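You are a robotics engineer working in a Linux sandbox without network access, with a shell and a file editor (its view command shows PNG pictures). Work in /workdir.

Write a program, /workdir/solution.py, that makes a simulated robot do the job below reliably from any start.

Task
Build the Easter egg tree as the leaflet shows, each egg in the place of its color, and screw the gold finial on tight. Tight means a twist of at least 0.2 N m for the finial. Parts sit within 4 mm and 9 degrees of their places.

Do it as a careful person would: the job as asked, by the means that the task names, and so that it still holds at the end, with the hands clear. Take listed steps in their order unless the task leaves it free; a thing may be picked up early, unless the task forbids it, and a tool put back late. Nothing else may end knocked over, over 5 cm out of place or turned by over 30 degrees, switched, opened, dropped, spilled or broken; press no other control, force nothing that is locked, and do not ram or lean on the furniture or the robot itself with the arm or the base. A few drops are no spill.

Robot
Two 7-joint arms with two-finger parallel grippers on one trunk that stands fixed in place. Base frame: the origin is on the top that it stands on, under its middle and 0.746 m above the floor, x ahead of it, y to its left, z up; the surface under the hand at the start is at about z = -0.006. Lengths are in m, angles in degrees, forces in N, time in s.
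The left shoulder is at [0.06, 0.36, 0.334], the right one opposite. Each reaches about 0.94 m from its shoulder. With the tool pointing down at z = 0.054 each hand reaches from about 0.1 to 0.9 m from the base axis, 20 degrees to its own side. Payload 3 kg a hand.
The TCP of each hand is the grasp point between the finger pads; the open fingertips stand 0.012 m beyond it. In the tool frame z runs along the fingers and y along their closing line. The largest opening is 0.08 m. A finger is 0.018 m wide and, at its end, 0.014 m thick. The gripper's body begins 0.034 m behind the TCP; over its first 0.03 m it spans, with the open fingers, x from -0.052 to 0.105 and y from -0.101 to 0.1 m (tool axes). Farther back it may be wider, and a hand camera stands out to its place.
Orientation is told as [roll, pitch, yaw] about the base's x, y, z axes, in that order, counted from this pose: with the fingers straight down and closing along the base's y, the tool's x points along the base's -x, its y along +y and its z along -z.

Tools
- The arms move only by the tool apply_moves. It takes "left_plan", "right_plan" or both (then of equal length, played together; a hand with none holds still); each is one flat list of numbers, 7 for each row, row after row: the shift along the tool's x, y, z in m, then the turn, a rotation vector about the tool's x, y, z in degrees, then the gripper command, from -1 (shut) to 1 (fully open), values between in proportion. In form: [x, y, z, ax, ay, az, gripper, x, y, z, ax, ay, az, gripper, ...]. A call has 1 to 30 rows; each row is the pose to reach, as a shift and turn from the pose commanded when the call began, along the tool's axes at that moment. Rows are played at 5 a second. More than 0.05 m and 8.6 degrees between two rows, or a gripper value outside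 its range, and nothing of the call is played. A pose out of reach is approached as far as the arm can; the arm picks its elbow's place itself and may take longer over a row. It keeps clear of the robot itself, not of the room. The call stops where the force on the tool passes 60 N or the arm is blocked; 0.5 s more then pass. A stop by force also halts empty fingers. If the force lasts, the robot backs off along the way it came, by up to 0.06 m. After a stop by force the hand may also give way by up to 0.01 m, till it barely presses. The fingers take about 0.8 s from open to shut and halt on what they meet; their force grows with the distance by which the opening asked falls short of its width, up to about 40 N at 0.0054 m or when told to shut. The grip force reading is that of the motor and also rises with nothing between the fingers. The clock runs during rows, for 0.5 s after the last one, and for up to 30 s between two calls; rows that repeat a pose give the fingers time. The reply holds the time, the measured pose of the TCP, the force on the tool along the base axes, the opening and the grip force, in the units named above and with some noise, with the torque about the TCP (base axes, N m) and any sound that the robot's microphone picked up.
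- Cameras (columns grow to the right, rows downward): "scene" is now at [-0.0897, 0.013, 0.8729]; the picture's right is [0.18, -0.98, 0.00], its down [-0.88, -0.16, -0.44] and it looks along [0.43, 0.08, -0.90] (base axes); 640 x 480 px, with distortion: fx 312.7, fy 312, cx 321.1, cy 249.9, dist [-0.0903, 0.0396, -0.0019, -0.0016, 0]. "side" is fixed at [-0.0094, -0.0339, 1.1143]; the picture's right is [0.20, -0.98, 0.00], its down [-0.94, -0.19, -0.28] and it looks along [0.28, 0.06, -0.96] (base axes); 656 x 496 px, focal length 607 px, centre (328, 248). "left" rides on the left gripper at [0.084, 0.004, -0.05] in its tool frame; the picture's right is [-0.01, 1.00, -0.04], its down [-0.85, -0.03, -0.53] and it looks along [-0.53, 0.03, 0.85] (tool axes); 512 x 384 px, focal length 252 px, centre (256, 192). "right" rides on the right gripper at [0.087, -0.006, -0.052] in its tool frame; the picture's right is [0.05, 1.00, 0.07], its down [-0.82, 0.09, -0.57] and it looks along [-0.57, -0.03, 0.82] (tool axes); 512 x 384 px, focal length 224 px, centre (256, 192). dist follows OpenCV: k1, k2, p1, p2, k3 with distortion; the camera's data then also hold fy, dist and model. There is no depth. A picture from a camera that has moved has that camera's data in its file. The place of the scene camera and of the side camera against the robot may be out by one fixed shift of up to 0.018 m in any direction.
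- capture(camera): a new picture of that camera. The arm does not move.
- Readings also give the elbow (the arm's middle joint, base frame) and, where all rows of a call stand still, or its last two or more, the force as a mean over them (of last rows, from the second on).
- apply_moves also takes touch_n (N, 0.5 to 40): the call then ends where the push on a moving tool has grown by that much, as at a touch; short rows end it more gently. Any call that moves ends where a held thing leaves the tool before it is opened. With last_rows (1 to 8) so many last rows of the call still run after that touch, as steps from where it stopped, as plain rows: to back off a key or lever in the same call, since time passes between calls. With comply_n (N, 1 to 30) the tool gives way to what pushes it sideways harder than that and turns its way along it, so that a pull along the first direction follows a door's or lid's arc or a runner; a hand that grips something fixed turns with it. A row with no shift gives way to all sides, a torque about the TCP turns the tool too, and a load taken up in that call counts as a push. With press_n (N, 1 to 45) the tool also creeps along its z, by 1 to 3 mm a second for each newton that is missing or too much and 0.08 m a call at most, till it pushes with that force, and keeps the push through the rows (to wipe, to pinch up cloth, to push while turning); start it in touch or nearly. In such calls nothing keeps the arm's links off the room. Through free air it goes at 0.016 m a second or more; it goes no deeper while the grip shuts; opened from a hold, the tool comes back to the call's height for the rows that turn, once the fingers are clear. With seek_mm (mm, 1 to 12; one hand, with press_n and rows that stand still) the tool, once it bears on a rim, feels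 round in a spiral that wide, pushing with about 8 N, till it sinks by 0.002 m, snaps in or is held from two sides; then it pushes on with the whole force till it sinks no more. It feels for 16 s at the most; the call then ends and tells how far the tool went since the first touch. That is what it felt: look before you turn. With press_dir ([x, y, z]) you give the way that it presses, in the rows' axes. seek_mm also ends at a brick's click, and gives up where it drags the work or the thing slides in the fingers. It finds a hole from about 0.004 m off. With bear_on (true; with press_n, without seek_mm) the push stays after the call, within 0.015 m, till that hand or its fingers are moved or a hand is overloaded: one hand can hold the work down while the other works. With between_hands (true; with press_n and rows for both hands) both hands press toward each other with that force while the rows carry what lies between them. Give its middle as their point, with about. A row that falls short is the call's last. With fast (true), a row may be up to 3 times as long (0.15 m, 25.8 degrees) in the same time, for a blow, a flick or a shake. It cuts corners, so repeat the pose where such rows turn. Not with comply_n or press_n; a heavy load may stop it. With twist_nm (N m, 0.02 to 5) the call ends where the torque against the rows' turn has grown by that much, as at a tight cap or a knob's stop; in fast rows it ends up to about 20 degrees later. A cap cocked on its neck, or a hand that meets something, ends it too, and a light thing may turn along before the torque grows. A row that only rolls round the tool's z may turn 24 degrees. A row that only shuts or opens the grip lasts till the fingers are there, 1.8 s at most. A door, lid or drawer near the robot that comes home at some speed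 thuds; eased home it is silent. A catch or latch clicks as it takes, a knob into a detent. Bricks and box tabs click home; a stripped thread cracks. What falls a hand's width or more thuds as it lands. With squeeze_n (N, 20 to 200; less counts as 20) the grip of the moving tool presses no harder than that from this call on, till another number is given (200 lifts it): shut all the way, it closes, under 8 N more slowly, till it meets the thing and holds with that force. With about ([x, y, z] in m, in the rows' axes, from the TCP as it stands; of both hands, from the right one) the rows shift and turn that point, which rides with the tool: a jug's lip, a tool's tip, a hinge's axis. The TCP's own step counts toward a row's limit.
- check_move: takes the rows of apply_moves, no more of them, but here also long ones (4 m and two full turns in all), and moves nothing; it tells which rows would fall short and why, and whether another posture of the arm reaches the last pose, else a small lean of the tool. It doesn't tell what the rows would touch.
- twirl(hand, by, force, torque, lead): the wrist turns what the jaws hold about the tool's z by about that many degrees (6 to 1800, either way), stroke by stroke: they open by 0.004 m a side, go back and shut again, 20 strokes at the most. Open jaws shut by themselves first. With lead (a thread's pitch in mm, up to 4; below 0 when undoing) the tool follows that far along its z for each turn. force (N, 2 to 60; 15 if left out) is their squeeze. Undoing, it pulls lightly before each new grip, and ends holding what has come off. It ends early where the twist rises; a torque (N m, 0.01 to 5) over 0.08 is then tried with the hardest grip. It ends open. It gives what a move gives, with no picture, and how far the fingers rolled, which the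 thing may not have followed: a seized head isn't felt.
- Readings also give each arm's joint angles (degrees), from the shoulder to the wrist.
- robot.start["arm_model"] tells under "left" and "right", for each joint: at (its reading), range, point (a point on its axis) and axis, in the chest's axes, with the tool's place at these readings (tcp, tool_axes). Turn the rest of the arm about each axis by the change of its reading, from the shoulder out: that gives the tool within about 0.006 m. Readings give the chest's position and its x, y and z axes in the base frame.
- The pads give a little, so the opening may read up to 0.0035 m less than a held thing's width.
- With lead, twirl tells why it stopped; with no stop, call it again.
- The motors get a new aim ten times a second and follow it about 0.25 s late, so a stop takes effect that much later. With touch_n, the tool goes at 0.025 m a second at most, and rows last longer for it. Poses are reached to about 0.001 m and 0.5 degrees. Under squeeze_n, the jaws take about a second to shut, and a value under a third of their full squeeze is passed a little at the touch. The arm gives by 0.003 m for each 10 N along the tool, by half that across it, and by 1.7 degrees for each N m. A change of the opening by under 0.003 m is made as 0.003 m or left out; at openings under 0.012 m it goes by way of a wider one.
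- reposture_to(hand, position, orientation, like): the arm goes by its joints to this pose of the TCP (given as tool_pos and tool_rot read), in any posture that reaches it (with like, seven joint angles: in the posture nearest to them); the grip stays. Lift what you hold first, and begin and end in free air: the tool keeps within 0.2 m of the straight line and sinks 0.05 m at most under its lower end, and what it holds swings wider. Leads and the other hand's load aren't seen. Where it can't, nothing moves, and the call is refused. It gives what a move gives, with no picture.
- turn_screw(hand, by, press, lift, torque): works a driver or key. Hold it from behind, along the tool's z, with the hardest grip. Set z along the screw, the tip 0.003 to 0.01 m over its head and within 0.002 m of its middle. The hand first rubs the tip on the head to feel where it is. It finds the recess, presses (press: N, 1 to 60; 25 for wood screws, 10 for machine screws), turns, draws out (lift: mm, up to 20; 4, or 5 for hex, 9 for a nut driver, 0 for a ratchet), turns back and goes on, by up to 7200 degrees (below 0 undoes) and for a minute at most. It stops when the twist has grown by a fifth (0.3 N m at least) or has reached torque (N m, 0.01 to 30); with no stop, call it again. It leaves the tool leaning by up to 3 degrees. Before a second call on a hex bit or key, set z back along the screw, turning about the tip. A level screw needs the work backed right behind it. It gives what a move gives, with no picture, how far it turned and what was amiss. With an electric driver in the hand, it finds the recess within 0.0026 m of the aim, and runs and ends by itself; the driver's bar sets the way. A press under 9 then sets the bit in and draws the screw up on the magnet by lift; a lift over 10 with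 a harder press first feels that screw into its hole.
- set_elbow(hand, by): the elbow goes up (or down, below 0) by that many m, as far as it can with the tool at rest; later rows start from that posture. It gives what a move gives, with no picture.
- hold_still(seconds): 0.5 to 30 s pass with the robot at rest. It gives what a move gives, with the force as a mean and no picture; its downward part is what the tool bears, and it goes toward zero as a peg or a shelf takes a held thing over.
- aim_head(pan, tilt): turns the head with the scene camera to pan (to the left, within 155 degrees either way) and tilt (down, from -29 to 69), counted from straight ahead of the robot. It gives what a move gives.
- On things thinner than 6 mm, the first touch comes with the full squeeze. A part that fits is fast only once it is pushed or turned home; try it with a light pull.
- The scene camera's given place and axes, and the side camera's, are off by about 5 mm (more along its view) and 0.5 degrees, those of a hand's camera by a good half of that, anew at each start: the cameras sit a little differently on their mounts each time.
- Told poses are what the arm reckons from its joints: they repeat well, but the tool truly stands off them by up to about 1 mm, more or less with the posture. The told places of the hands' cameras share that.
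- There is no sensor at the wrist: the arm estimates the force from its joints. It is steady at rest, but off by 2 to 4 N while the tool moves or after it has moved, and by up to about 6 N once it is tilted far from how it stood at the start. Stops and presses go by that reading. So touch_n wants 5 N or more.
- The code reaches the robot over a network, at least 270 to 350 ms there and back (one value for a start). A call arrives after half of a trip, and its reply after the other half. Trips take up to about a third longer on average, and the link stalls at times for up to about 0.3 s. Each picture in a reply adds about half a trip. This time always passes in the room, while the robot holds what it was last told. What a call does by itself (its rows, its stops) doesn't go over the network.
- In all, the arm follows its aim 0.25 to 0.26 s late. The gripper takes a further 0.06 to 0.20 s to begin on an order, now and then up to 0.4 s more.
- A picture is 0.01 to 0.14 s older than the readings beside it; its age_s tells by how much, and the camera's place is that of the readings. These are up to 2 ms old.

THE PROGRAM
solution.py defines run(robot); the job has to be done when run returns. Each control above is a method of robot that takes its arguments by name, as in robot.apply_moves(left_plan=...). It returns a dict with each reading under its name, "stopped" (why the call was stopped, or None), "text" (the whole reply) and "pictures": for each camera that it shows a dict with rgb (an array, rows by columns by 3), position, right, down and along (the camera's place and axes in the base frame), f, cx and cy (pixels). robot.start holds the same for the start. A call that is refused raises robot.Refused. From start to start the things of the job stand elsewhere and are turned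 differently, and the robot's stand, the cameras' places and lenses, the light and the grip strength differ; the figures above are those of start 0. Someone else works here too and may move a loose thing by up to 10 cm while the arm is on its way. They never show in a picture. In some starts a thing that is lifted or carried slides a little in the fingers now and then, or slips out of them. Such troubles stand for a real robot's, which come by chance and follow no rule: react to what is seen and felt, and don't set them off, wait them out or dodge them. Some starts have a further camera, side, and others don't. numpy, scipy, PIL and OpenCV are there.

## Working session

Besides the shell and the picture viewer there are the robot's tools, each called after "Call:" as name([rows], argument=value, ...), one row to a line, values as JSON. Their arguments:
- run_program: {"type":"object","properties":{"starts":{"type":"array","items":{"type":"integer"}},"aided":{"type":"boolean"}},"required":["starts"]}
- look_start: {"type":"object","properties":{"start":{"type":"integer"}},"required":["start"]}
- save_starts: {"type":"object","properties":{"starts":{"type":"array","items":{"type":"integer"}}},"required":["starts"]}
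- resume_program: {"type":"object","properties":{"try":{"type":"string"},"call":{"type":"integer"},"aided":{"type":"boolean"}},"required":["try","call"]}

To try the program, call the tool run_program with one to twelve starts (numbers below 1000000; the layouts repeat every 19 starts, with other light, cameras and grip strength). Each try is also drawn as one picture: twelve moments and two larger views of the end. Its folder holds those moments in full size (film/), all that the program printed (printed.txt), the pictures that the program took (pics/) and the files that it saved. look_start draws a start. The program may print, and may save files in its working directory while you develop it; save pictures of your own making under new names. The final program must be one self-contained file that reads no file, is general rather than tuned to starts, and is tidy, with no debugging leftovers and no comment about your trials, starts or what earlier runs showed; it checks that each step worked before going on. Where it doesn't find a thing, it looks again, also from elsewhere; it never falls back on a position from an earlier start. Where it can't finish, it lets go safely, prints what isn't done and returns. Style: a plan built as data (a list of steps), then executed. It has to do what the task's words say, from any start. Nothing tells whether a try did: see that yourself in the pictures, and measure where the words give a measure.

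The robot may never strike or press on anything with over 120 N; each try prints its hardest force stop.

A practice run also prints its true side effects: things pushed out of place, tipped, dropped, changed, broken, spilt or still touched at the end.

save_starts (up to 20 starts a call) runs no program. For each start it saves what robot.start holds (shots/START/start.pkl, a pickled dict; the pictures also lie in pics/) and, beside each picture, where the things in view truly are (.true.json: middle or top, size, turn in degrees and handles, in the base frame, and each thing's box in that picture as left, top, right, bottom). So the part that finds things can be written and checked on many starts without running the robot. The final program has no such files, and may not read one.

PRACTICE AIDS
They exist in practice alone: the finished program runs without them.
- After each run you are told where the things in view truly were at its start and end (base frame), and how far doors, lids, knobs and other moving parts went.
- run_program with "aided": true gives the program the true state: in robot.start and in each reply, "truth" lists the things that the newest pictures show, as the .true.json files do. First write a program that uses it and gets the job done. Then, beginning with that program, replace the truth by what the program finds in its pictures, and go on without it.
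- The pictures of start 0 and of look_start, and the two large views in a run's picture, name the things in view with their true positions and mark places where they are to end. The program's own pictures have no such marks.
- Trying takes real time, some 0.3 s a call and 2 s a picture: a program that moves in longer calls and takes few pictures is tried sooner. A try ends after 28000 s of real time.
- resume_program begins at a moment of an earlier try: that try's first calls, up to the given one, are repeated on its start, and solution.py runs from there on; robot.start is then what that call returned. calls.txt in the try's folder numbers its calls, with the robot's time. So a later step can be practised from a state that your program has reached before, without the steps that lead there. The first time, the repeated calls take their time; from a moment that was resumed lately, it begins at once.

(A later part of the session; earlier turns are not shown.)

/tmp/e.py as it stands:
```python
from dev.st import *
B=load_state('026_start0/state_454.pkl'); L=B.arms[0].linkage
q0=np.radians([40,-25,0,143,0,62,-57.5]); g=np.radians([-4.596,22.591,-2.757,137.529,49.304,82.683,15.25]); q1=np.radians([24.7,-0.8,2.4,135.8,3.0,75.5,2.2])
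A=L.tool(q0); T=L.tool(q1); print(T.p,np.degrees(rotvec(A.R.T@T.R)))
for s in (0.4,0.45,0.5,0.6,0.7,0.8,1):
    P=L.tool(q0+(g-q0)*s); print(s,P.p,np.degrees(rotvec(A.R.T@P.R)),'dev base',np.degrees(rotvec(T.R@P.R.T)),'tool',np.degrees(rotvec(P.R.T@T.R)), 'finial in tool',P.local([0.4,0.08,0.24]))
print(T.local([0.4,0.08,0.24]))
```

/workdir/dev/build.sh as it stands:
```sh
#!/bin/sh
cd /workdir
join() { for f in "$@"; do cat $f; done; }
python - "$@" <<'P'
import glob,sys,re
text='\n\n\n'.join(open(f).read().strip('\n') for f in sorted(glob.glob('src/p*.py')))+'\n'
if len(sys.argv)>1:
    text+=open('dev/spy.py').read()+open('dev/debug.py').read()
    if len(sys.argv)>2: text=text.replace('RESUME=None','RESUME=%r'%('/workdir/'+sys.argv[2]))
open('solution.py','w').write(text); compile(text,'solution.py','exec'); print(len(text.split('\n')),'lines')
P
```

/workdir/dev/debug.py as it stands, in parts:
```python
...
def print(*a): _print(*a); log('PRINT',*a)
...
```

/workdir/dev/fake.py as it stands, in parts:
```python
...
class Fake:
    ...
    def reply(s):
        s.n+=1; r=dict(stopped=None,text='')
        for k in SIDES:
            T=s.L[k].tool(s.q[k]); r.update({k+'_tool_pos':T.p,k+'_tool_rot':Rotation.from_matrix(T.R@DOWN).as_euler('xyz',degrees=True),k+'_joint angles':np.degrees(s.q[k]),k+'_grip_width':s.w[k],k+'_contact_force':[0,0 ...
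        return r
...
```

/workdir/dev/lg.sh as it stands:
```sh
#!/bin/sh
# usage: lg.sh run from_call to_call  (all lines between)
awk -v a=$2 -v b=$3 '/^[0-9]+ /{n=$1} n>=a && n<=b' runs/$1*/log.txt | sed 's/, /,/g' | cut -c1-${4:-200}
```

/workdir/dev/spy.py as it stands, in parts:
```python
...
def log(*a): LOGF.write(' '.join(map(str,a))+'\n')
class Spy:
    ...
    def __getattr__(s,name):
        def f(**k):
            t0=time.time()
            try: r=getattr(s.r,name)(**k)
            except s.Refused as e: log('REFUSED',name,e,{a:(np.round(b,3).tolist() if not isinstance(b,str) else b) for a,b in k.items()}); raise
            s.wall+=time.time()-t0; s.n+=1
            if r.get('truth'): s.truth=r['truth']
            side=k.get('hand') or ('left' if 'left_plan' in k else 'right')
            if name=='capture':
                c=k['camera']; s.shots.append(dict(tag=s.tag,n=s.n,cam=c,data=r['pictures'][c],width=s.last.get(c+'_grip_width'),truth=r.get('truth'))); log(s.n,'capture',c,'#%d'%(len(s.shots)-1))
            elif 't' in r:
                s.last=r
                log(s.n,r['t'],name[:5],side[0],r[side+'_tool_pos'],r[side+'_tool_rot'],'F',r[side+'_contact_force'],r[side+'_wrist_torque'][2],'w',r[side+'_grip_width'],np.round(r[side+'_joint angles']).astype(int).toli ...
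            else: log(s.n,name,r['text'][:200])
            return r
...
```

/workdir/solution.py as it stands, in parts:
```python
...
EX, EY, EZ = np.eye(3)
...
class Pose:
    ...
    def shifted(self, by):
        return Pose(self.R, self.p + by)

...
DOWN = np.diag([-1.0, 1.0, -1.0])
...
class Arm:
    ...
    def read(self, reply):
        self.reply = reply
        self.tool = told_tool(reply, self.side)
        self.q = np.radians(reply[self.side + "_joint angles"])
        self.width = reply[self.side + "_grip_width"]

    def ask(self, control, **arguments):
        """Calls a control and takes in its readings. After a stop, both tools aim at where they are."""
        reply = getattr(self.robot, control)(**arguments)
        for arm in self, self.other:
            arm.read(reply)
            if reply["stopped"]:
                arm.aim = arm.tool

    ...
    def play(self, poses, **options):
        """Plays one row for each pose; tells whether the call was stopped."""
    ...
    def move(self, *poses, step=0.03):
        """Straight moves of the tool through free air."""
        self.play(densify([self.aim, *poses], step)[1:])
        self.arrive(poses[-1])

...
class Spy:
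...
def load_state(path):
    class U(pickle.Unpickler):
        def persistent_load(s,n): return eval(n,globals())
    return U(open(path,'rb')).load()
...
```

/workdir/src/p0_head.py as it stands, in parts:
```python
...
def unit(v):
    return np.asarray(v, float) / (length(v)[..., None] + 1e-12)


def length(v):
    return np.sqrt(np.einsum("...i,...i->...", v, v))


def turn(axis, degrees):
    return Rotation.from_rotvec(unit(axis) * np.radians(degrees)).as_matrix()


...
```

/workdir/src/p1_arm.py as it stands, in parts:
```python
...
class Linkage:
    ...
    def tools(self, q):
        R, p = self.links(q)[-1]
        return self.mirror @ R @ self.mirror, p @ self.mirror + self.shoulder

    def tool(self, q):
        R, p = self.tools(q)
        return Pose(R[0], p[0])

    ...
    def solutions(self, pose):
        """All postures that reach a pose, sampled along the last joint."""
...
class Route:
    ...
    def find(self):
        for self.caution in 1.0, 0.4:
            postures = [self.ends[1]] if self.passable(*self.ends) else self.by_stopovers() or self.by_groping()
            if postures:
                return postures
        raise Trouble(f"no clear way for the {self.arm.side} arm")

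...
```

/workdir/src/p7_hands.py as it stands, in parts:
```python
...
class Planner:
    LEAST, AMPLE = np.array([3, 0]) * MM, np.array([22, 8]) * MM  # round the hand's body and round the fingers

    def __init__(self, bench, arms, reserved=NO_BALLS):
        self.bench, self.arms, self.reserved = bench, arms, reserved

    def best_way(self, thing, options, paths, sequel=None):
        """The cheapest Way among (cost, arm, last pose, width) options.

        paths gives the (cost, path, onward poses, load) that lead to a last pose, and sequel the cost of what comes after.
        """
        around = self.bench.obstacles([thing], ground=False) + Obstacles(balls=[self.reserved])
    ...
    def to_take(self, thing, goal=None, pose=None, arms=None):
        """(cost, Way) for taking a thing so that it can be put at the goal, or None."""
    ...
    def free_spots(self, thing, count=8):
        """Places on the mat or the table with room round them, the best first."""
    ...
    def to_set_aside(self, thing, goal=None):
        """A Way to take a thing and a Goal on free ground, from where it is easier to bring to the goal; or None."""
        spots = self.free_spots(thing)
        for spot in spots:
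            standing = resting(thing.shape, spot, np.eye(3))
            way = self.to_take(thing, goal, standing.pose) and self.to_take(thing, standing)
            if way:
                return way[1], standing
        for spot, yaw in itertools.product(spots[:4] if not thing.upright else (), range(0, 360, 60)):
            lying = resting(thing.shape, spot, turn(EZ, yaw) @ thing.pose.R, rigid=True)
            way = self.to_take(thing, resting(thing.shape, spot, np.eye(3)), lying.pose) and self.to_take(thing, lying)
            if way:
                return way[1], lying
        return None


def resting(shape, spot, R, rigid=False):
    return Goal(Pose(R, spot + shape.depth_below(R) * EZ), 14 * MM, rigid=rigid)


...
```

Call:
resume_program(try="027_start0", call=4, aided=true)

```text
start 0: the program ran to its end; ended at 172 s after 95 calls; force stops 0; side effects: none; picture: runs/031_start0/film.png
truly, at the start (base frame, m): longest branch middle [0.361, 0.333, 0.024], turned 86.0 degrees; spacer bead middle [0.472, -0.049, 0.016], turned -168.0 degrees; pink peg egg middle [0.499, 0.13, 0.024], turned 79.0 degrees; blue peg egg middle [0.437, -0.224, 0.024], turned -119.0 degrees; long branch middle [0.488, 0.333, 0.024], turned 80.0 degrees; spacer bead middle [0.218, 0.259, 0.016], turned -115.0 degrees; yellow peg egg middle [0.269, 0.018, 0.024], turned 102.0 degrees; green peg egg middle [0.446, -0.298, 0.024], turned 145.0 degrees; short branch middle [0.275, 0.324, 0.024], turned 80.0 degrees; spacer bead middle [0.17, 0.17, 0.008], turned 75.0 degrees; blue peg egg middle [0.36, -0.131, 0.024], turned -44.0 degrees; pink peg egg middle [0.572, -0.314, 0.009], turned 101.0 degrees; shortest branch middle [0.421, 0.334, 0.024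], turned 102.0 degrees; spacer bead middle [0.144, -0.044, 0.008], turned 6.0 degrees; green peg egg middle [0.522, -0.203, 0.024], turned -56.0 degrees; yellow peg egg middle [0.348, -0.3, 0.024], turned -141.0 degrees
truly, at the end (base frame, m): longest branch middle [0.361, 0.333, 0.024], turned 86.0 degrees; spacer bead middle [0.472, -0.049, 0.016], turned -168.0 degrees; pink peg egg middle [0.499, 0.13, 0.024], turned 79.0 degrees; blue peg egg middle [0.437, -0.224, 0.024], turned -119.0 degrees; long branch middle [0.488, 0.333, 0.024], turned 80.0 degrees; spacer bead middle [0.218, 0.259, 0.016], turned -115.0 degrees; yellow peg egg middle [0.269, 0.018, 0.024], turned 102.0 degrees; green peg egg middle [0.446, -0.298, 0.024], turned 145.0 degrees; short branch middle [0.275, 0.324, 0.024], turned 80.0 degrees; spacer bead middle [0.17, 0.17, 0.008], turned 75.0 degrees; blue peg egg middle [0.36, -0.131, 0.024], turned -44.0 degrees; pink peg egg middle [0.572, -0.314, 0.009], turned 101.0 degrees; shortest branch middle [0.421, 0.334, 0.024], turned 102.0 degrees; spacer bead middle [0.144, -0.044, 0.008], turned 6.0 degrees; green peg egg middle [0.522, -0.203, 0.024], turned -56.0 degrees; yellow peg egg middle [0.348, -0.3, 0.024], turned -141.0 degrees
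[40, -25, 0, 143, 0, 62, -57] -30 ['2.7/1', '2.8/0', '2.7/1', '2.7/0'] halves ['1.9/1', '1.9/1', '1.9/9', '1.9/0'] small ['1.1/0', '1.2/2', '1.5/0']
[28, -6, 2, 133, -4, 54, -24] 0 ['2.0/0', '2.8/3', '2.8/0', '2.2/2'] halves ['1.6/0', '1.5/0', '1.7/1', '2.3/3'] small ['1.8/2', '1.2/1', '1.3/0']
[28, -6, 2, 133, -4, 54, -24] -30 ['2.1/1', '2.2/2', '2.1/1', '2.8/1'] halves ['1.5/1', '1.6/1', '2.3/0', '2.3/2'] small ['1.8/2', '1.2/1', '2.1/0']
[31, 5, 34, 136, -4, 47, -81] 0 ['1.8/2', '1.7/3', '1.8/2', '1.8/3'] halves ['1.5/1', '1.3/2', '1.4/1', '1.5/4'] small ['1.0/4', '1.1/3', '1.2/2']
[31, 5, 34, 136, -4, 47, -81] -30 ['2.4/1', '2.4/6', '2.4/1', '2.4/7'] halves ['1.6/5', '1.3/3', '2.1/6', '1.4/1'] small ['1.8/2', '1.1/1', '1.2/0']
[24, -27, 12, 167, -21, 62, 5] 0 ['1.6/0', '1.7/0', '2.3/0', '2.4/1'] halves ['1.3/0', '1.3/0', '1.4/1', '1.3/0'] small ['1.0/0', '1.1/0', '1.2/0']
[24, -27, 12, 167, -21, 62, 5] 10 ['2.3/0', '2.4/1', '2.3/1', '1.8/1'] halves ['1.3/0', '1.3/1', '1.4/1', '2.0/1'] small ['1.1/1', '1.1/0', '1.2/1']
```

```bash
cd /workdir && cat >> /tmp/e.py <<'P'
print('family')
P=L.solutions(L.tool(g))
for x in P[::8]:
    R,p=L.tools(np.linspace(q0,x,80)); e=length(p-T.p)*1000; an=np.degrees(np.arccos(np.clip((np.einsum('nij,ij->n',R,T.R)-1)/2,-1,1))); k=(e+2*an).argmin()
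    print(np.degrees(x).round(),'s %.2f mm %.0f deg %.0f'%(k/79,e[k],an[k]))
print(np.degrees([L.low,L.high]))
P
python /tmp/e.py | sed -n '/family/,$p'; grep repos runs/031_start0/log.txt | sed 's/, /,/g' | awk '{print $1,$5,$6,$12}' | sed -n 1,14p
```

```text
family
[ 68.  83. -78. 132.  86. 146.  -6.] s 0.20 mm 79 deg 51
[ 57.  50. -64. 134.  71. 116.  -0.] s 0.34 mm 63 deg 40
[ 41.  34. -48. 135.  62. 100.   6.] s 0.43 mm 37 deg 34
[ 15.  25. -22. 137.  54.  88.  12.] s 0.47 mm 11 deg 29
[-16.  23.   8. 138.  46.  80.  18.] s 0.43 mm 5 deg 25
[-40.  26.  32. 139.  39.  73.  24.] s 0.39 mm 14 deg 24
[-55.  32.  46. 140.  32.  68.  30.] s 0.34 mm 16 deg 26
[-65.  38.  54. 141.  24.  65.  36.] s 0.32 mm 21 deg 27
[-71.  44.  59. 141.  17.  62.  42.] s 0.28 mm 19 deg 31
[-76.  50.  62. 142.   9.  61.  48.] s 0.25 mm 19 deg 34
[-80.  56.  64. 142.   2.  60.  54.] s 0.24 mm 21 deg 35
[-83.  63.  66. 142.  -5.  60.  60.] s 0.22 mm 18 deg 38
[-86.  69.  67. 141. -13.  61.  66.] s 0.20 mm 18 deg 39
[-89.  76.  68. 141. -20.  63.  72.] s 0.19 mm 18 deg 41
[-92.  83.  68. 140. -27.  66.  78.] s 0.18 mm 17 deg 42
[-95.  91.  69. 140. -35.  70.  84.] s 0.16 mm 16 deg 43
[-113.  -76.  104.  133.   83.  139.   -6.] s 0.78 mm 15 deg 47
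[-125.  -48.  117.  134.   70.  114.    0.] s 0.62 mm 45 deg 24
[-142.  -32.  135.  136.   61.   98.    6.] s 0.52 mm 44 deg 13
[ 151.  -24. -159.  139.   43.   76.   21.] s 0.62 mm 12 deg 52
[ 131.  -29. -140.  140.   35.   71.   27.] s 0.65 mm 29 deg 52
[ 119.  -35. -130.  140.   28.   66.   33.] s 0.66 mm 52 deg 52
[ 112.  -41. -123.  141.   21.   63.   39.] s 0.67 mm 72 deg 54
[ 106.  -47. -119.  141.   13.   61.   45.] s 0.68 mm 89 deg 55
[ 102.  -53. -117.  142.    6.   60.   51.] s 0.71 mm 103 deg 58
[  98.  -59. -115.  142.   -2.   60.   57.] s 0.73 mm 115 deg 62
[  95.  -66. -114.  142.   -9.   61.   63.] s 0.78 mm 122 deg 67
[  92.  -72. -113.  141.  -16.   62.   69.] s 0.82 mm 128 deg 72
[  89.  -79. -112.  141.  -24.   65.   75.] s 0.87 mm 131 deg 78
[  86.  -87. -111.  140.  -31.   68.   81.] s 0.91 mm 134 deg 82
[  83.  -95. -111.  139.  -38.   73.   87.] s 0.95 mm 135 deg 86
[[-164.  -99. -164.    6. -164.  -33. -209.]
 [ 164.   99.  164.  174.  164.  179.  119.]]
1 [0.4371,-0.3198,0.3342] [-0.1,0.1,5.8] [6,-30,0,148,0,62,0]
2 [0.4612,0.2898,0.3408] [-0.2,0.0,-67.0] [10,-25,0,143,0,62,-57]
3 [0.4612,0.2897,0.3407] [-0.1,0.1,-67.1] [10,-25,0,143,0,62,-57]
4 [0.406,0.4434,0.1078] [-0.2,69.2,89.9] [-34,23,-4,137,50,83,15]
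5 [0.4609,0.2894,0.3411] [0.0,0.0,-67.3] [10,-25,0,143,0,62,-57]
6 [0.406,0.4429,0.1084] [-0.1,69.0,89.9] [-34,22,-4,138,50,83,15]
7 [0.4606,0.2895,0.3403] [0.1,0.1,-67.2] [10,-25,0,143,0,62,-57]
8 [0.4355,0.3785,0.2027] [-29.4,24.1,1.0] [-11,-1,-3,140,25,72,-21]
9 [0.4064,0.4427,0.1077] [0.4,69.2,90.4] [-34,23,-4,137,50,83,15]
10 [0.4351,0.378,0.2034] [-29.4,23.8,0.6] [-21,-1,7,140,25,72,-21]
11 [0.4609,0.2895,0.3408] [0.1,0.2,-67.3] [10,-25,0,143,0,62,-57]
12 [0.4609,0.2898,0.3407] [-0.1,0.1,-67.0] [10,-25,0,143,0,62,-57]
13 [0.4592,0.3103,0.3094] [-7.4,0.8,-52.7] [8,-20,-2,143,4,64,-49]
14 [0.4459,0.356,0.239] [-23.7,12.2,-18.3] [-5,-8,-2,141,17,69,-32]
```

```bash
cd /workdir && cat > dev/exp8.py <<'P'

def run(robot):
    robot=SPY[0]=Spy(robot); B=load_state('/workdir/runs/026_start0/state_454.pkl'); l,r=B.arms
    for o in B.arms: o.robot=robot; o.read(robot.start); o.aim=o.tool; o.parked=True
    def go(a,q):
        pose=a.linkage.tool(q); t=a.reply['t']
        a.ask('reposture_to',hand=a.side,position=pose.p.tolist(),orientation=Rotation.from_matrix(pose.R@DOWN).as_euler('xyz',degrees=True).tolist(),like=np.degrees(q).tolist()); a.aim=pose
        return '%.1f/%.0f'%(a.reply['t']-t,np.degrees(abs(a.q-q).max()))
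    a=l; a.grip=0; a.move(a.aim.shifted(0.1*EZ))
    p,q=np.radians([[10,-25,0,143,0,62,-57],[-34.4,22.5,-2.9,137.6,49.3,82.5,15.2]]); go(a,p)
    print([go(a,x) for x in (q,p,q,p)])
    for n in (20,10):
      for x,y in (p,q),(q,p):
        line=np.linspace(x,y,21)[1:]
        for k in range(0,20,n):
            t=a.reply['t']; a.play([a.linkage.tool(z) for z in line[k:k+n]]); print('rows',n,'%.1f'%(a.reply['t']-t),np.degrees(a.q-line[k+n-1]).round())
        print(go(a,y))
P
dev/build.sh debug && cat dev/exp8.py >> solution.py
```

```text
2367 lines
```

Call:
resume_program(try="026_start0", call=468, aided=true)

```text
start 0: the program ran to its end; ended at 977 s after 16 calls; force stops 1, the hardest at 117 N; side effects: et egg0 is still touched; picture: runs/032_start0/film.png
truly, at the start (base frame, m): longest branch middle [0.361, 0.333, 0.024], turned 86.0 degrees; spacer bead middle [0.472, -0.049, 0.016], turned -168.0 degrees; pink peg egg middle [0.499, 0.13, 0.024], turned 79.0 degrees; blue peg egg middle [0.437, -0.224, 0.024], turned -119.0 degrees; long branch middle [0.488, 0.333, 0.024], turned 80.0 degrees; spacer bead middle [0.218, 0.259, 0.016], turned -115.0 degrees; yellow peg egg middle [0.269, 0.018, 0.024], turned 102.0 degrees; green peg egg middle [0.446, -0.298, 0.024], turned 145.0 degrees; short branch middle [0.275, 0.324, 0.024], turned 80.0 degrees; spacer bead middle [0.17, 0.17, 0.008], turned 75.0 degrees; blue peg egg middle [0.36, -0.131, 0.024], turned -44.0 degrees; pink peg egg middle [0.572, -0.314, 0.009], turned 101.0 degrees; shortest branch middle [0.421, 0.334, 0.024], turned 102.0 degrees; spacer bead middle [0.144, -0.044, 0.008], turned 6.0 degrees; green peg egg middle [0.522, -0.203, 0.024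], turned -56.0 degrees; yellow peg egg middle [0.348, -0.3, 0.024], turned -141.0 degrees
truly, at the end (base frame, m): longest branch middle [0.399, 0.08, 0.06], turned 92.0 degrees; pink peg egg middle [0.459, 0.293, 0.34], turned -148.0 degrees; blue peg egg middle [0.402, -0.046, 0.082], turned 62.0 degrees; long branch middle [0.4, 0.08, 0.098], turned 1.0 degrees; spacer bead middle [0.4, 0.08, 0.112], turned 144.0 degrees; yellow peg egg middle [0.269, 0.018, 0.024], turned 102.0 degrees; green peg egg middle [0.446, -0.298, 0.024], turned 145.0 degrees; short branch middle [0.4, 0.08, 0.136], turned 91.0 degrees; spacer bead middle [0.399, 0.08, 0.15], turned 16.0 degrees; blue peg egg middle [0.36, -0.131, 0.024], turned -44.0 degrees; pink peg egg middle [0.572, -0.314, 0.009], turned 101.0 degrees; shortest branch middle [0.4, 0.08, 0.174], turned -179.0 degrees; spacer bead middle [0.399, 0.081, 0.188], turned 172.0 degrees; green peg egg middle [0.522, -0.203, 0.024], turned -56.0 degrees; yellow peg egg middle [0.348, -0.3, 0.024], turned -141.0 degrees; finial middle [0.399, 0.081, 0.225], turned 134.0 degrees
['3.6/2', '3.5/0', '3.6/2', '3.6/0']
rows 20 4.8 [ 18.   2. -18.  -1.   4.   5.  -4.]
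1.6/2
rows 20 4.9 [-17.  -1.  16.  -0.   8.   1.  -7.]
1.5/0
rows 10 2.9 [ 10.  -0. -10.   0.  -0.  -0.   0.]
rows 10 2.8 [ 18.   2. -18.  -1.   4.   5.  -4.]
1.6/1
rows 10 2.9 [-9.  0.  9.  0.  0. -0. -0.]
rows 10 2.8 [-18.  -1.  17.   0.   8.   0.  -6.]
1.6/0
```

```bash
cd /workdir && python - <<'P'
from dev.ed import sub
sub('''        """One straight move of the joints, halved where the robot would stray from it or refuse it."""
        places = self.linkage.tools(np.linspace(self.q, goal, 15))[1]
        strays = length(places - np.linspace(places[0], places[-1], 15)).max() > 0.13
        dips = places[:, 2].min() < places[[0, -1], 2].min() - 0.03
        if depth >= 3 or not (strays or dips):
''','''        """One straight move of the joints, halved where the robot would refuse it or correct the tool's way or lean."""
        axes, places = self.linkage.tools(np.linspace(self.q, goal, 15))
        strays = length(places - np.linspace(places[0], places[-1], 15)).max() > 0.13
        dips = places[:, 2].min() < places[[0, -1], 2].min() - 0.03
        sways = length(axes[:, 2] - unit(np.linspace(axes[0, 2], axes[-1, 2], 15))).max() > (0.05 if len(self.load) else 0.12)
        if depth >= 3 or not (strays or dips or sways):
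''')
P
cat dev/f2.py; OMP_NUM_THREADS=1 timeout 500 python -m dev.f2 31 2>&1 | tail -20 | cut -c1-250
```

```text
from dev.fake import *
old=Route.find
def route(s):
    a=s.arm
    try: r=old(s); HIST.append((a.side,np.degrees(r[-1]).round().tolist())); return r
    except Trouble:
        builtins.print(HIST[-2:]); builtins.print('STUCK',a.side,np.degrees(s.ends).round(),(a.gaps(s.ends,s.obstacles)*1000).round(),a.tool.p,s.linkage.tool(s.ends[1]).p,'other',a.other.staying,np.degrees(a.other.q).round(),a.other.tool.p); sys.exit()
HIST=[]; Route.find=route; dry(int(sys.argv[1]))
[('right', [89.0, -6.0, -37.0, 169.0, 142.0, -8.0, -137.0]), ('right', [68.0, 14.0, 25.0, 167.0, -88.0, 70.0, 0.0])]
STUCK right [[ 69.  18.  26. 166. -88.  72.   3.]
 [  6. -30.   0. 148.   0.  62.   0.]] [[  29.   26.   40. 1000.]
 [  42.  153.  208. 1000.]] [ 0.18  -0.128  0.059] [ 0.437 -0.32   0.334] other True [ -8. -30.  -0. 148.   0.  62.   0.] [0.436 0.413 0.334]
```

```bash
cd /workdir && python - <<'P'
from dev.ed import sub
t=open('src/p7_hands.py').read()
a=t.index('        spots = self.free_spots(thing)\n        for spot in spots:'); b=t.index('def resting(')
t=t[:a]+'''        def standing_up():
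            for spot in spots:
                standing = resting(thing.shape, spot, np.eye(3))
                if self.to_take(thing, goal, standing.pose) and (found := self.to_take(thing, standing)):
                    yield *found, standing

        def as_it_lies():
            for spot, yaw in itertools.product(spots[:4], range(0, 360, 60)):
                lying = resting(thing.shape, spot, turn(EZ, yaw) @ thing.pose.R, rigid=True)
                later = self.to_take(thing, resting(thing.shape, spot, np.eye(3)), lying.pose)
                if later and later[0] < self.HARD and (found := self.to_take(thing, lying)):
                    yield found[0] + 2, found[1], lying

        spots = self.free_spots(thing)
        choices = list(itertools.islice(standing_up(), 1))
        if not thing.upright and not (choices and choices[0][0] < self.HARD):
            choices += itertools.islice(as_it_lies(), 1)
        return min(choices, key=lambda choice: choice[0])[1:] if choices else None


'''+t[b:]
open('src/p7_hands.py','w').write(t)
sub('''  # round the hand's body and round the fingers
''','''  # round the hand's body and round the fingers
    HARD = 8  # the cost from which a way counts as cramped
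''')
sub("for self.caution in 1.0, 0.4:","for self.caution in 1.0, 0.4, 0.15:")
sub("if name=='capture':","if name=='reposture_to' and r['stopped']: log('WANTED',np.round(k['like']))\n            if name=='capture':")
P
(OMP_NUM_THREADS=1 timeout 560 python -m dev.fake 31 33 | cut -c1-400) & (OMP_NUM_THREADS=1 timeout 560 python -m dev.fake 21 24| cut -c1-400); wait
```

```text
31 88s calls 408 short 0 {'aside': 6, 'worst': [], 'grope': [(4, 0), (3, 1)], 'held': 4.8} []
32 156s calls 383 short 0 {'aside': 5, 'worst': [('e', 6.4)], 'held': 3.4, 'grope': [(3, 3), (4, 1)]} []
21 68s calls 384 short 0 {'aside': 4, 'worst': [('e', 7.3), ('f', 6.7), ('e', 7.6), ('e', 11.3)], 'grope': [(3, 0)], 'held': 3.5} []
22 82s calls 415 short 0 {'aside': 5, 'worst': [('e', 6.4)], 'grope': [(3, 0)], 'held': 3.6} []
23 139s calls 440 short 0 {'aside': 5, 'worst': [('f', 6.5), ('e', 7.3), ('e', 7.4)], 'grope': [(2, 0), (4, 0), (4, 2), (5, 1), (6, 14), (4, 1), (8, 2)], 'held': 3.7} ['To set the blue egg on the short branch: the blue egg cannot be put down as it sits in the hand.']
```

```bash
cd /workdir && dev/build.sh debug
```

```text
2376 lines
```

Call:
run_program(starts=[1,2,3,4,5,6], aided=true)

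```text
start 1: the program ran to its end; ended at 1037 s after 599 calls; force stops 0; side effects: none; picture: runs/033_start1/film.png
truly, at the start (base frame, m): longest branch middle [0.417, 0.273, 0.02], turned 79.0 degrees; spacer bead middle [0.23, -0.021, 0.012], turned -44.0 degrees; pink peg egg middle [0.399, -0.274, 0.02], turned 70.0 degrees; blue peg egg middle [0.349, -0.149, 0.02], turned -6.0 degrees; long branch middle [0.536, 0.258, 0.02], turned 84.0 degrees; spacer bead middle [0.277, 0.33, 0.012], turned 0.0 degrees; yellow peg egg middle [0.317, -0.196, 0.02], turned 153.0 degrees; green peg egg middle [0.569, -0.247, 0.006], turned -118.0 degrees; short branch middle [0.344, 0.281, 0.02], turned 87.0 degrees; spacer bead middle [0.221, 0.176, 0.005], turned 105.0 degrees; blue peg egg middle [0.508, -0.384, 0.012], turned -27.0 degrees; pink peg egg middle [0.448, -0.362, 0.012], turned -31.0 degrees; shortest branch middle [0.471, 0.261, 0.02], turned 82.0 degrees; spacer bead middle [0.485, -0.068, 0.012], turned -145.0 degrees; green peg egg middle [0.382, -0.21, 0.02], turned 105.0 degrees; yellow peg egg middle [0.272, 0.232, 0.02], turned 168.0 degrees
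truly, at the end (base frame, m): longest branch middle [0.422, 0.044, 0.053], turned 84.0 degrees; spacer bead middle [0.422, 0.044, 0.101], turned 159.0 degrees; pink peg egg middle [0.434, 0.16, 0.073], turned -65.0 degrees; blue peg egg middle [0.429, 0.115, 0.144], turned 99.0 degrees; long branch middle [0.422, 0.044, 0.088], turned 175.0 degrees; spacer bead middle [0.422, 0.045, 0.136], turned -3.0 degrees; yellow peg egg middle [0.474, 0.039, 0.179], turned 62.0 degrees; green peg egg middle [0.371, 0.05, 0.179], turned -138.0 degrees; short branch middle [0.422, 0.045, 0.124], turned 84.0 degrees; spacer bead middle [0.422, 0.044, 0.066], turned -88.0 degrees; blue peg egg middle [0.41, -0.073, 0.073], turned -132.0 degrees; pink peg egg middle [0.415, -0.026, 0.144], turned -151.0 degrees; shortest branch middle [0.422, 0.045, 0.159], turned -6.0 degrees; spacer bead middle [0.422, 0.044, 0.172], turned -141.0 degrees; green peg egg middle [0.518, 0.035, 0.109], turned -150.0 degrees; yellow peg egg middle [0.327, 0.053, 0.109], turned 122.0 degrees
The long branch is hard to make out in the hand.
The short branch is hard to make out in the hand.
The short branch is hard to make out in the hand.
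The shortest branch is hard to make out in the hand.
The finial takes 0.41 N m after 4.4 turns.
To set the yellow egg on the long branch: the yellow egg is not where it was.
The tree is built and its finial is tight.
wall 1485 robot 1372 calls 599 rss 311

start 2: the program ran to its end; ended at 1307 s after 719 calls; force stops 0; side effects: none; picture: runs/033_start2/film.png
truly, at the start (base frame, m): longest branch middle [0.344, 0.278, 0.028], turned 89.0 degrees; spacer bead middle [0.169, 0.05, 0.013], turned -135.0 degrees; pink peg egg middle [0.347, -0.322, 0.028], turned 0.0 degrees; blue peg egg middle [0.206, 0.274, 0.028], turned 28.0 degrees; long branch middle [0.445, 0.265, 0.028], turned -93.0 degrees; spacer bead middle [0.098, -0.032, 0.013], turned 113.0 degrees; yellow peg egg middle [0.397, -0.209, 0.028], turned 44.0 degrees; green peg egg middle [0.325, -0.183, 0.028], turned -86.0 degrees; short branch middle [0.28, 0.286, 0.028], turned 90.0 degrees; spacer bead middle [0.482, -0.093, 0.021], turned -142.0 degrees; blue peg egg middle [0.35, -0.117, 0.028], turned -147.0 degrees; pink peg egg middle [0.565, -0.243, 0.014], turned -30.0 degrees; shortest branch middle [0.395, 0.267, 0.028], turned 93.0 degrees; spacer bead middle [0.38, -0.284, 0.021], turned -35.0 degrees; green peg egg middle [0.232, -0.176, 0.028], turned -148.0 degrees; yellow peg egg middle [0.445, -0.369, 0.02], turned -143.0 degrees
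truly, at the end (base frame, m): longest branch middle [0.373, 0.047, 0.062], turned 92.0 degrees; spacer bead middle [0.373, 0.047, 0.147], turned -121.0 degrees; pink peg egg middle [0.369, 0.167, 0.083], turned 120.0 degrees; blue peg egg middle [0.373, 0.119, 0.155], turned 179.0 degrees; long branch middle [0.373, 0.047, 0.098], turned 1.0 degrees; spacer bead middle [0.373, 0.047, 0.183], turned 118.0 degrees; yellow peg egg middle [0.275, 0.046, 0.119], turned -106.0 degrees; green peg egg middle [0.32, 0.047, 0.19], turned 125.0 degrees; short branch middle [0.373, 0.047, 0.134], turned 90.0 degrees; spacer bead middle [0.373, 0.047, 0.075], turned -142.0 degrees; blue peg egg middle [0.376, -0.072, 0.083], turned 144.0 degrees; pink peg egg middle [0.373, -0.024, 0.155], turned 36.0 degrees; shortest branch middle [0.373, 0.047, 0.17], turned 0.0 degrees; spacer bead middle [0.373, 0.047, 0.111], turned -99.0 degrees; green peg egg middle [0.471, 0.048, 0.119], turned -145.0 degrees; yellow peg egg middle [0.426, 0.047, 0.19], turned -158.0 degrees
To clear the ground round the stand: the blue egg is not where it was.
The long branch is hard to make out in the hand.
The shortest branch is hard to make out in the hand.
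The shortest branch is hard to make out in the hand.
The finial takes 0.58 N m after 6.0 turns.
The tree is built and its finial is tight.
wall 1734 robot 1584 calls 718 rss 315

start 3: the program ran to its end; ended at 1065 s after 632 calls; force stops 0; side effects: none; picture: runs/033_start3/film.png
truly, at the start (base frame, m): longest branch middle [0.429, 0.289, 0.027], turned 75.0 degrees; spacer bead middle [0.421, -0.205, 0.019], turned 145.0 degrees; pink peg egg middle [0.504, -0.196, 0.027], turned -92.0 degrees; blue peg egg middle [0.349, -0.159, 0.027], turned 17.0 degrees; long branch middle [0.545, 0.292, 0.027], turned 83.0 degrees; spacer bead middle [0.489, -0.339, 0.019], turned -13.0 degrees; yellow peg egg middle [0.381, -0.056, 0.027], turned 126.0 degrees; green peg egg middle [0.253, -0.121, 0.027], turned -148.0 degrees; short branch middle [0.358, 0.289, 0.027], turned 73.0 degrees; spacer bead middle [0.211, 0.069, 0.011], turned 167.0 degrees; blue peg egg middle [0.474, -0.12, 0.027], turned -49.0 degrees; pink peg egg middle [0.454, -0.238, 0.027], turned -154.0 degrees; shortest branch middle [0.491, 0.279, 0.027], turned -97.0 degrees; spacer bead middle [0.23, -0.002, 0.019], turned 69.0 degrees; green peg egg middle [0.336, -0.326, 0.027], turned -170.0 degrees; yellow peg egg middle [0.262, 0.233, 0.027], turned 87.0 degrees
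truly, at the end (base frame, m): longest branch middle [0.426, 0.049, 0.063], turned 82.0 degrees; spacer bead middle [0.426, 0.048, 0.189], turned -67.0 degrees; pink peg egg middle [0.415, -0.025, 0.159], turned -123.0 degrees; blue peg egg middle [0.41, -0.075, 0.084], turned 31.0 degrees; long branch middle [0.426, 0.049, 0.1], turned 172.0 degrees; spacer bead middle [0.427, 0.049, 0.076], turned -41.0 degrees; yellow peg egg middle [0.325, 0.063, 0.122], turned 140.0 degrees; green peg egg middle [0.528, 0.033, 0.122], turned -119.0 degrees; short branch middle [0.426, 0.048, 0.138], turned 81.0 degrees; spacer bead middle [0.426, 0.048, 0.151], turned -163.0 degrees; blue peg egg middle [0.438, 0.123, 0.159], turned 26.0 degrees; pink peg egg middle [0.443, 0.172, 0.084], turned 25.0 degrees; shortest branch middle [0.427, 0.049, 0.175], turned 171.0 degrees; spacer bead middle [0.426, 0.048, 0.114], turned 170.0 degrees; green peg egg middle [0.372, 0.057, 0.197], turned -35.0 degrees; yellow peg egg middle [0.481, 0.04, 0.197], turned 131.0 degrees
The finial takes 0.62 N m after 4.8 turns.
The tree is built and its finial is tight.
wall 1389 robot 1240 calls 632 rss 329

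start 4: the program ran to its end; ended at 1138 s after 646 calls; force stops 0; side effects: none; picture: runs/033_start4/film.png
truly, at the start (base frame, m): longest branch middle [0.361, 0.321, 0.024], turned 112.0 degrees; spacer bead middle [0.232, 0.234, 0.016], turned -31.0 degrees; pink peg egg middle [0.41, -0.121, 0.024], turned 6.0 degrees; blue peg egg middle [0.558, -0.265, 0.024], turned 77.0 degrees; long branch middle [0.455, 0.331, 0.024], turned 103.0 degrees; spacer bead middle [0.457, 0.008, 0.016], turned -102.0 degrees; yellow peg egg middle [0.479, -0.098, 0.024], turned 71.0 degrees; green peg egg middle [0.329, 0.185, 0.024], turned 128.0 degrees; short branch middle [0.277, 0.318, 0.024], turned -82.0 degrees; spacer bead middle [0.19, 0.303, 0.016], turned 27.0 degrees; blue peg egg middle [0.598, -0.129, 0.009], turned 70.0 degrees; pink peg egg middle [0.327, -0.086, 0.024], turned 31.0 degrees; shortest branch middle [0.409, 0.335, 0.024], turned -77.0 degrees; spacer bead middle [0.368, -0.368, 0.008], turned -63.0 degrees; green peg egg middle [0.404, -0.187, 0.024], turned 58.0 degrees; yellow peg egg middle [0.484, -0.317, 0.016], turned 86.0 degrees
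truly, at the end (base frame, m): longest branch middle [0.404, 0.094, 0.059], turned -84.0 degrees; spacer bead middle [0.403, 0.094, 0.073], turned 135.0 degrees; pink peg egg middle [0.412, 0.02, 0.156], turned 21.0 degrees; blue peg egg middle [0.417, -0.03, 0.081], turned 34.0 degrees; long branch middle [0.404, 0.094, 0.097], turned -173.0 degrees; spacer bead middle [0.404, 0.094, 0.11], turned 170.0 degrees; yellow peg egg middle [0.459, 0.1, 0.193], turned -63.0 degrees; green peg egg middle [0.505, 0.105, 0.118], turned 94.0 degrees; short branch middle [0.403, 0.094, 0.134], turned -84.0 degrees; spacer bead middle [0.404, 0.094, 0.185], turned 30.0 degrees; blue peg egg middle [0.598, -0.129, 0.009], turned 70.0 degrees; pink peg egg middle [0.39, 0.217, 0.081], turned -88.0 degrees; shortest branch middle [0.404, 0.094, 0.171], turned -174.0 degrees; spacer bead middle [0.403, 0.094, 0.148], turned -82.0 degrees; green peg egg middle [0.349, 0.088, 0.193], turned 178.0 degrees; yellow peg egg middle [0.302, 0.082, 0.118], turned 147.0 degrees
The shortest branch is hard to make out in the hand.
The shortest branch is hard to make out in the hand.
The finial takes 0.55 N m after 5.7 turns.
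To set the blue egg on the short branch: the blue egg is out of the hands' reach.
To set the blue egg on the short branch: the blue egg is out of the hands' reach.
To set the blue egg on the short branch: the blue egg is out of the hands' reach.
Not done: set the blue egg on the short branch
wall 1521 robot 1401 calls 646 rss 359

start 5: the program ran to its end; ended at 1272 s after 722 calls; force stops 0; side effects: none; picture: runs/033_start5/film.png
truly, at the start (base frame, m): longest branch middle [0.315, 0.296, 0.024], turned 96.0 degrees; spacer bead middle [0.143, 0.107, 0.009], turned 116.0 degrees; pink peg egg middle [0.489, -0.319, 0.016], turned 13.0 degrees; blue peg egg middle [0.553, -0.302, 0.016], turned -48.0 degrees; long branch middle [0.429, 0.318, 0.024], turned 93.0 degrees; spacer bead middle [0.372, -0.245, 0.016], turned -97.0 degrees; yellow peg egg middle [0.371, -0.158, 0.024], turned -66.0 degrees; green peg egg middle [0.589, -0.152, 0.01], turned 93.0 degrees; short branch middle [0.265, 0.302, 0.024], turned 93.0 degrees; spacer bead middle [0.187, -0.091, 0.009], turned -156.0 degrees; blue peg egg middle [0.479, -0.006, 0.024], turned 126.0 degrees; pink peg egg middle [0.212, 0.206, 0.024], turned 140.0 degrees; shortest branch middle [0.371, 0.303, 0.024], turned 107.0 degrees; spacer bead middle [0.49, 0.05, 0.016], turned -150.0 degrees; green peg egg middle [0.17, 0.288, 0.024], turned 34.0 degrees; yellow peg egg middle [0.457, -0.181, 0.024], turned 23.0 degrees
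truly, at the end (base frame, m): longest branch middle [0.373, 0.074, 0.057], turned 97.0 degrees; spacer bead middle [0.372, 0.074, 0.176], turned 53.0 degrees; pink peg egg middle [0.358, 0.191, 0.077], turned 89.0 degrees; blue peg egg middle [0.388, -0.042, 0.078], turned -123.0 degrees; long branch middle [0.373, 0.074, 0.092], turned 4.0 degrees; spacer bead middle [0.373, 0.074, 0.07], turned -109.0 degrees; yellow peg egg middle [0.277, 0.068, 0.113], turned -50.0 degrees; green peg egg middle [0.321, 0.071, 0.183], turned 161.0 degrees; short branch middle [0.373, 0.074, 0.128], turned 94.0 degrees; spacer bead middle [0.373, 0.074, 0.141], turned -113.0 degrees; blue peg egg middle [0.368, 0.145, 0.148], turned -84.0 degrees; pink peg egg middle [0.377, 0.003, 0.148], turned 80.0 degrees; shortest branch middle [0.372, 0.074, 0.163], turned 4.0 degrees; spacer bead middle [0.373, 0.074, 0.105], turned -50.0 degrees; green peg egg middle [0.469, 0.08, 0.113], turned 79.0 degrees; yellow peg egg middle [0.425, 0.078, 0.183], turned -21.0 degrees
To thread on the short branch: the left arm did not arrive: it fell short.
The finial takes 0.44 N m after 5.9 turns.
To set the green egg on the long branch: the right arm did not arrive: it fell short.
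The tree is built and its finial is tight.
wall 1677 robot 1556 calls 721 rss 315

start 6: the program ran to its end; ended at 1187 s after 715 calls; force stops 0; side effects: et egg2 is still touched; picture: runs/033_start6/film.png
truly, at the start (base frame, m): longest branch middle [0.327, 0.301, 0.027], turned 98.0 degrees; spacer bead middle [0.491, -0.166, 0.019], turned -145.0 degrees; pink peg egg middle [0.437, -0.236, 0.027], turned -34.0 degrees; blue peg egg middle [0.352, -0.361, 0.013], turned 157.0 degrees; long branch middle [0.431, 0.317, 0.027], turned 94.0 degrees; spacer bead middle [0.198, 0.197, 0.019], turned -60.0 degrees; yellow peg egg middle [0.526, -0.035, 0.016], turned 38.0 degrees; green peg egg middle [0.573, -0.24, 0.013], turned 76.0 degrees; short branch middle [0.248, 0.294, 0.027], turned 86.0 degrees; spacer bead middle [0.523, -0.3, 0.019], turned 35.0 degrees; blue peg egg middle [0.315, -0.071, 0.027], turned 175.0 degrees; pink peg egg middle [0.205, 0.29, 0.027], turned 96.0 degrees; shortest branch middle [0.377, 0.292, 0.027], turned 93.0 degrees; spacer bead middle [0.205, -0.143, 0.019], turned 161.0 degrees; green peg egg middle [0.293, -0.154, 0.027], turned 21.0 degrees; yellow peg egg middle [0.35, -0.141, 0.027], turned 173.0 degrees
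truly, at the end (base frame, m): longest branch middle [0.372, 0.068, 0.061], turned 96.0 degrees; spacer bead middle [0.372, 0.068, 0.145], turned 52.0 degrees; pink peg egg middle [0.36, 0.186, 0.081], turned -65.0 degrees; blue peg egg middle [0.364, 0.139, 0.152], turned -172.0 degrees; long branch middle [0.372, 0.067, 0.096], turned 6.0 degrees; spacer bead middle [0.372, 0.068, 0.18], turned -179.0 degrees; yellow peg egg middle [0.429, -0.321, 0.335], turned 174.0 degrees; green peg egg middle [0.573, -0.24, 0.013], turned 76.0 degrees; short branch middle [0.372, 0.068, 0.132], turned 97.0 degrees; spacer bead middle [0.372, 0.068, 0.074], turned 125.0 degrees; blue peg egg middle [0.384, -0.049, 0.081], turned -170.0 degrees; pink peg egg middle [0.381, -0.003, 0.152], turned -83.0 degrees; shortest branch middle [0.372, 0.068, 0.167], turned 6.0 degrees; spacer bead middle [0.372, 0.067, 0.109], turned 54.0 degrees; green peg egg middle [0.469, 0.078, 0.117], turned -174.0 degrees; yellow peg egg middle [0.276, 0.057, 0.117], turned -172.0 degrees
The shortest branch is hard to make out in the hand.
The finial takes 0.43 N m after 6.3 turns.
To set the pink egg on the short branch: the right arm did not arrive: it fell short.
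To set the yellow egg on the shortest branch: the yellow egg cannot be put down as it sits in the hand.
To set the yellow egg on the shortest branch: the right arm would not go: it found no way there; nothing moved.
To set the yellow egg on the shortest branch: the right arm would not go: it found no way there; nothing moved.
To set the green egg on the shortest branch: the right arm would not go: it found no way there; nothing moved.
To set the green egg on the shortest branch: the right arm would not go: it found no way there; nothing moved.
To set the green egg on the shortest branch: the right arm would not go: it found no way there; nothing moved.
To look the tree over: the right arm would not go: it found no way there; nothing moved.
To look the tree over: the right arm would not go: it found no way there; nothing moved.
To look the tree over: the right arm would not go: it found no way there; nothing moved.
To come clear: the right arm would not go: it found no way there; nothing moved.
Not done: set the yellow egg on the shortest branch; set the green egg on the shortest branch; look the tree over
wall 1679 robot 1480 calls 679 rss 329
```

```bash
cd /workdir && cat > dev/tw.sh <<'P'
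#!/bin/sh
# twists per stroke
for d in runs/$1*; do python - $d <<'E'
import re,sys
L=open(sys.argv[1]+'/log.txt').read(); a=L.find('STEP screw'); b=L.find('The finial takes')
rows=[m for m in (re.match(r'(\d+) [\d.]+ apply (\w) (\[.*?\]) (\[.*?\]) F (\[.*?\]) (\S+) w (\S+)(.*)',l) for l in L[a:b].split('\n')) if m]
out=[]
for p,q in zip(rows,rows[1:]):
    if 'torque grew' in p[8]: out.append('S')
    if p[2]==q[2] and float(q[7])-float(p[7])>0.008 and eval(p[3])[2]>0.15: out.append('%.2f'%(float(p[6])-float(q[6])))
print(sys.argv[1],' '.join(out))
E
done
P
chmod +x dev/tw.sh; dev/tw.sh 033; dev/tw.sh 026; for s in 5 6; do grep -h -B3 "fell short" runs/033_start$s/log.txt | sed 's/, /,/g' | cut -c1-230; done; n=$(awk '/^[0-9]+ /{n=$1} /cannot be put/{print n; exit}' runs/033_start6/log.txt); dev/lg.sh 033_start6 $((n-18)) $((n+4)) 250 | head -70
```

```text
runs/033_start1 0.02 0.01 -0.02 -0.01 -0.02 S 0.21 0.22 0.28 0.35 0.41
runs/033_start2 -0.13 0.01 0.01 S 0.01 0.08 -0.01 -0.03 -0.02 S 0.14 S 0.16 0.21 0.31 0.35 0.38 0.58
runs/033_start3 0.08 0.04 -0.07 0.10 -0.01 -0.02 S 0.30 0.35 0.62
runs/033_start4 0.05 S 0.00 -0.02 0.02 0.03 -0.03 -0.06 0.36 0.37 0.39 0.55
runs/033_start5 0.13 -0.03 -0.01 0.00 -0.02 -0.05 -0.09 -0.06 S 0.32 0.33 0.44
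runs/033_start6 0.03 -0.02 -0.04 -0.06 0.09 0.00 -0.02 0.00 S 0.10 S 0.24 0.23 0.43
runs/026_start0 -0.02 0.01 -0.01 0.02 0.01 -0.02 S 0.31 0.29 0.35 0.51
197 353.6 apply l [0.2621,0.3725,0.0273] [0.1,-9.9,-86.8] F [2.8,0.9,-2.4] -0.1 w 0.0393  ["left hand out of reach,approached as far as the arm can: row 1 (row 1: the arm would meet the robot's body; short by 0.007 m and 0.0 degre
198 355.1 apply l [0.2622,0.3726,0.0273] [-0.4,-10.0,-86.7] F [1.8,1.3,-2.2] -0.12 w 0.0243  
199 357.6 apply l [0.2613,0.3875,0.1227] [0.3,-10.0,-86.8] F [1.7,-0.3,-3.1] -0.13 w 0.0243  
PRINT To thread on the short branch: the left arm did not arrive: it fell short.
--
506 896.7 apply r [0.1759,0.2845,0.0389] [0.0,-19.9,149.8] F [0.0,0.3,2.0] 0.13 w 0.0432  ["right hand out of reach,approached as far as the arm can: row 1 (row 1: the arm would meet the robot's body; short by 0.019 m and 0.0 degr
507 898.6 apply r [0.176,0.2844,0.0387] [0.0,-19.9,149.8] F [0.1,0.3,2.2] 0.14 w 0.0253  
508 901.1 apply r [0.2033,0.2673,0.141] [0.1,-19.9,149.8] F [-1.1,0.3,-1.3] 0.05 w 0.0253  
PRINT To set the green egg on the long branch: the right arm did not arrive: it fell short.
540 933.9 apply r [0.2087,0.2896,0.0434] [0.1,30.0,-15.1] F [2.8,-0.9,2.0] 0.05 w 0.0433  ["right hand out of reach,approached as far as the arm can: row 1 (row 1: the arm would meet the robot's body; short by 0.019 m and 0.0 degr
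541 935.9 apply r [0.2087,0.2896,0.0433] [0.0,30.0,-15.1] F [2.9,-1.0,2.0] 0.04 w 0.0254  
542 938.2 apply r [0.2435,0.2804,0.1416] [0.0,30.0,-15.2] F [2.0,0.1,-0.6] -0.06 w 0.0254  
PRINT To set the pink egg on the short branch: the right arm did not arrive: it fell short.
633 1107.1 apply l [0.3646,0.1415,0.148] [-0.7,75.9,59.0] F [2.0,-0.9,0.4] -0.29 w 0.0433  
634 1109.7 apply l [0.3936,0.1911,0.1641] [-0.8,75.8,59.0] F [0.7,-1.2,0.0] -0.12 w 0.0433  
635 capture left #124
    fit blue egg sup 0.82 n 104 d [0.6,0.8,0.2] 0.1
  sits blue egg True
==== done set the blue egg on the short branch 140s ERR [-0.3,-0.6,0.4] tilt 0/0
==== STEP set the yellow egg on the shortest branch call 635
  to_take yellow egg  (7.96,'right',[155.4,6.6,21.8],'tilt -25') 1.3s
636 1113.2 apply r [0.4374,-0.3204,0.3344] [0.0,0.1,6.2] F [1.7,0.8,-2.3] -0.05 w 0.0433  
637 1114.8 repos l [0.4083,0.2961,0.2263] [-17.7,38.2,23.0] F [-0.1,-0.7,-0.9] -0.13 w 0.0433 [1,-7,-5,144,29,76,10] 
638 1116.5 repos l [0.4353,0.4128,0.3343] [-0.1,0.1,8.0] F [0.8,0.5,-3.1] -0.07 w 0.0433 [-8,-30,0,148,0,62,0] 
639 1119.2 repos r [0.4176,-0.1028,0.2943] [-5.5,8.4,80.6] F [1.6,0.2,-2.4] -0.2 w 0.0433 [11,-16,28,140,-3,57,-42] 
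640 1121.3 repos r [0.2424,0.1046,0.2532] [1.8,6.7,158.8] F [2.7,-0.5,-0.2] -0.11 w 0.0433 [20,-2,51,132,-6,51,-84] 
641 1123.1 repos r [0.2159,0.0684,0.1597] [11.8,-7.7,-161.2] F [2.0,-0.7,-0.8] -0.24 w 0.0433 [19,12,51,135,-13,52,-120] 
642 1124.9 repos r [0.1661,0.0267,0.0853] [-0.1,-25.1,-117.9] F [1.7,0.7,-2.0] -0.23 w 0.0433 [17,26,54,138,-21,54,-154] 
643 capture right #125
    fit yellow egg sup 0.69 n 118 d [1.4,2.6,-2.1] 1.5
644 1128.7 apply r [0.1562,0.0095,0.0338] [0.0,-25.1,-118.2] F [1.1,0.1,0.2] -0.11 w 0.0433  
645 1130.4 apply r [0.1572,0.0098,0.0211] [0.0,-25.1,-118.2] F [1.6,0.5,0.6] -0.19 w 0.0433  ['touch']
646 1131.4 apply r [0.1568,0.0094,0.021] [0.2,-25.0,-117.7] F [3.5,1.7,2.0] -0.05 w 0.0433  
647 capture right #126
    fit yellow egg sup 0.72 n 121 d [-0.7,-0.9,-0.8] 1.2
648 1132.8 apply r [0.1568,0.0091,0.0207] [0.4,-25.0,-117.1] F [3.5,2.6,8.5] -0.21 w 0.0433  
649 1133.8 apply r [0.1568,0.0091,0.0208] [0.2,-24.7,-117.2] F [2.9,2.6,14.5] -0.11 w 0.0433  
650 1135.6 apply r [0.1554,0.0062,0.016] [-0.4,-25.1,-117.3] F [2.1,-1.0,-2.3] -0.35 w 0.0285  
651 1137.6 apply r [0.1668,0.0287,0.0843] [0.1,-24.7,-117.5] F [1.2,-1.0,-1.7] -0.27 w 0.0285  
PRINT To set the yellow egg on the shortest branch: the yellow egg cannot be put down as it sits in the hand.
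652 1141.0 repos r [0.1999,0.0558,0.1458] [12.3,-12.6,-141.4] F [1.3,0.6,-2.1] -0.34 w 0.0285 [10,18,62,136,-23,56,-130] 
653 1142.5 repos r [0.223,0.0729,0.2014] [17.0,3.8,-162.1] F [2.3,0.1,-3.4] -0.31 w 0.0285 [4,8,70,134,-24,58,-107] 
654 1143.9 repos r [0.3834,0.0629,0.2929] [14.0,28.8,-179.4] F [1.0,0.2,-3.7] -0.3 w 0.0285 [1,1,61,126,-39,59,-93] 
655 1146.1 repos r [0.5094,0.0055,0.4402] [-4.5,51.3,152.8] F [0.5,-0.8,-1.7] -0.19 w 0.0285 [9,-7,40,119,-53,59,-80] 
```

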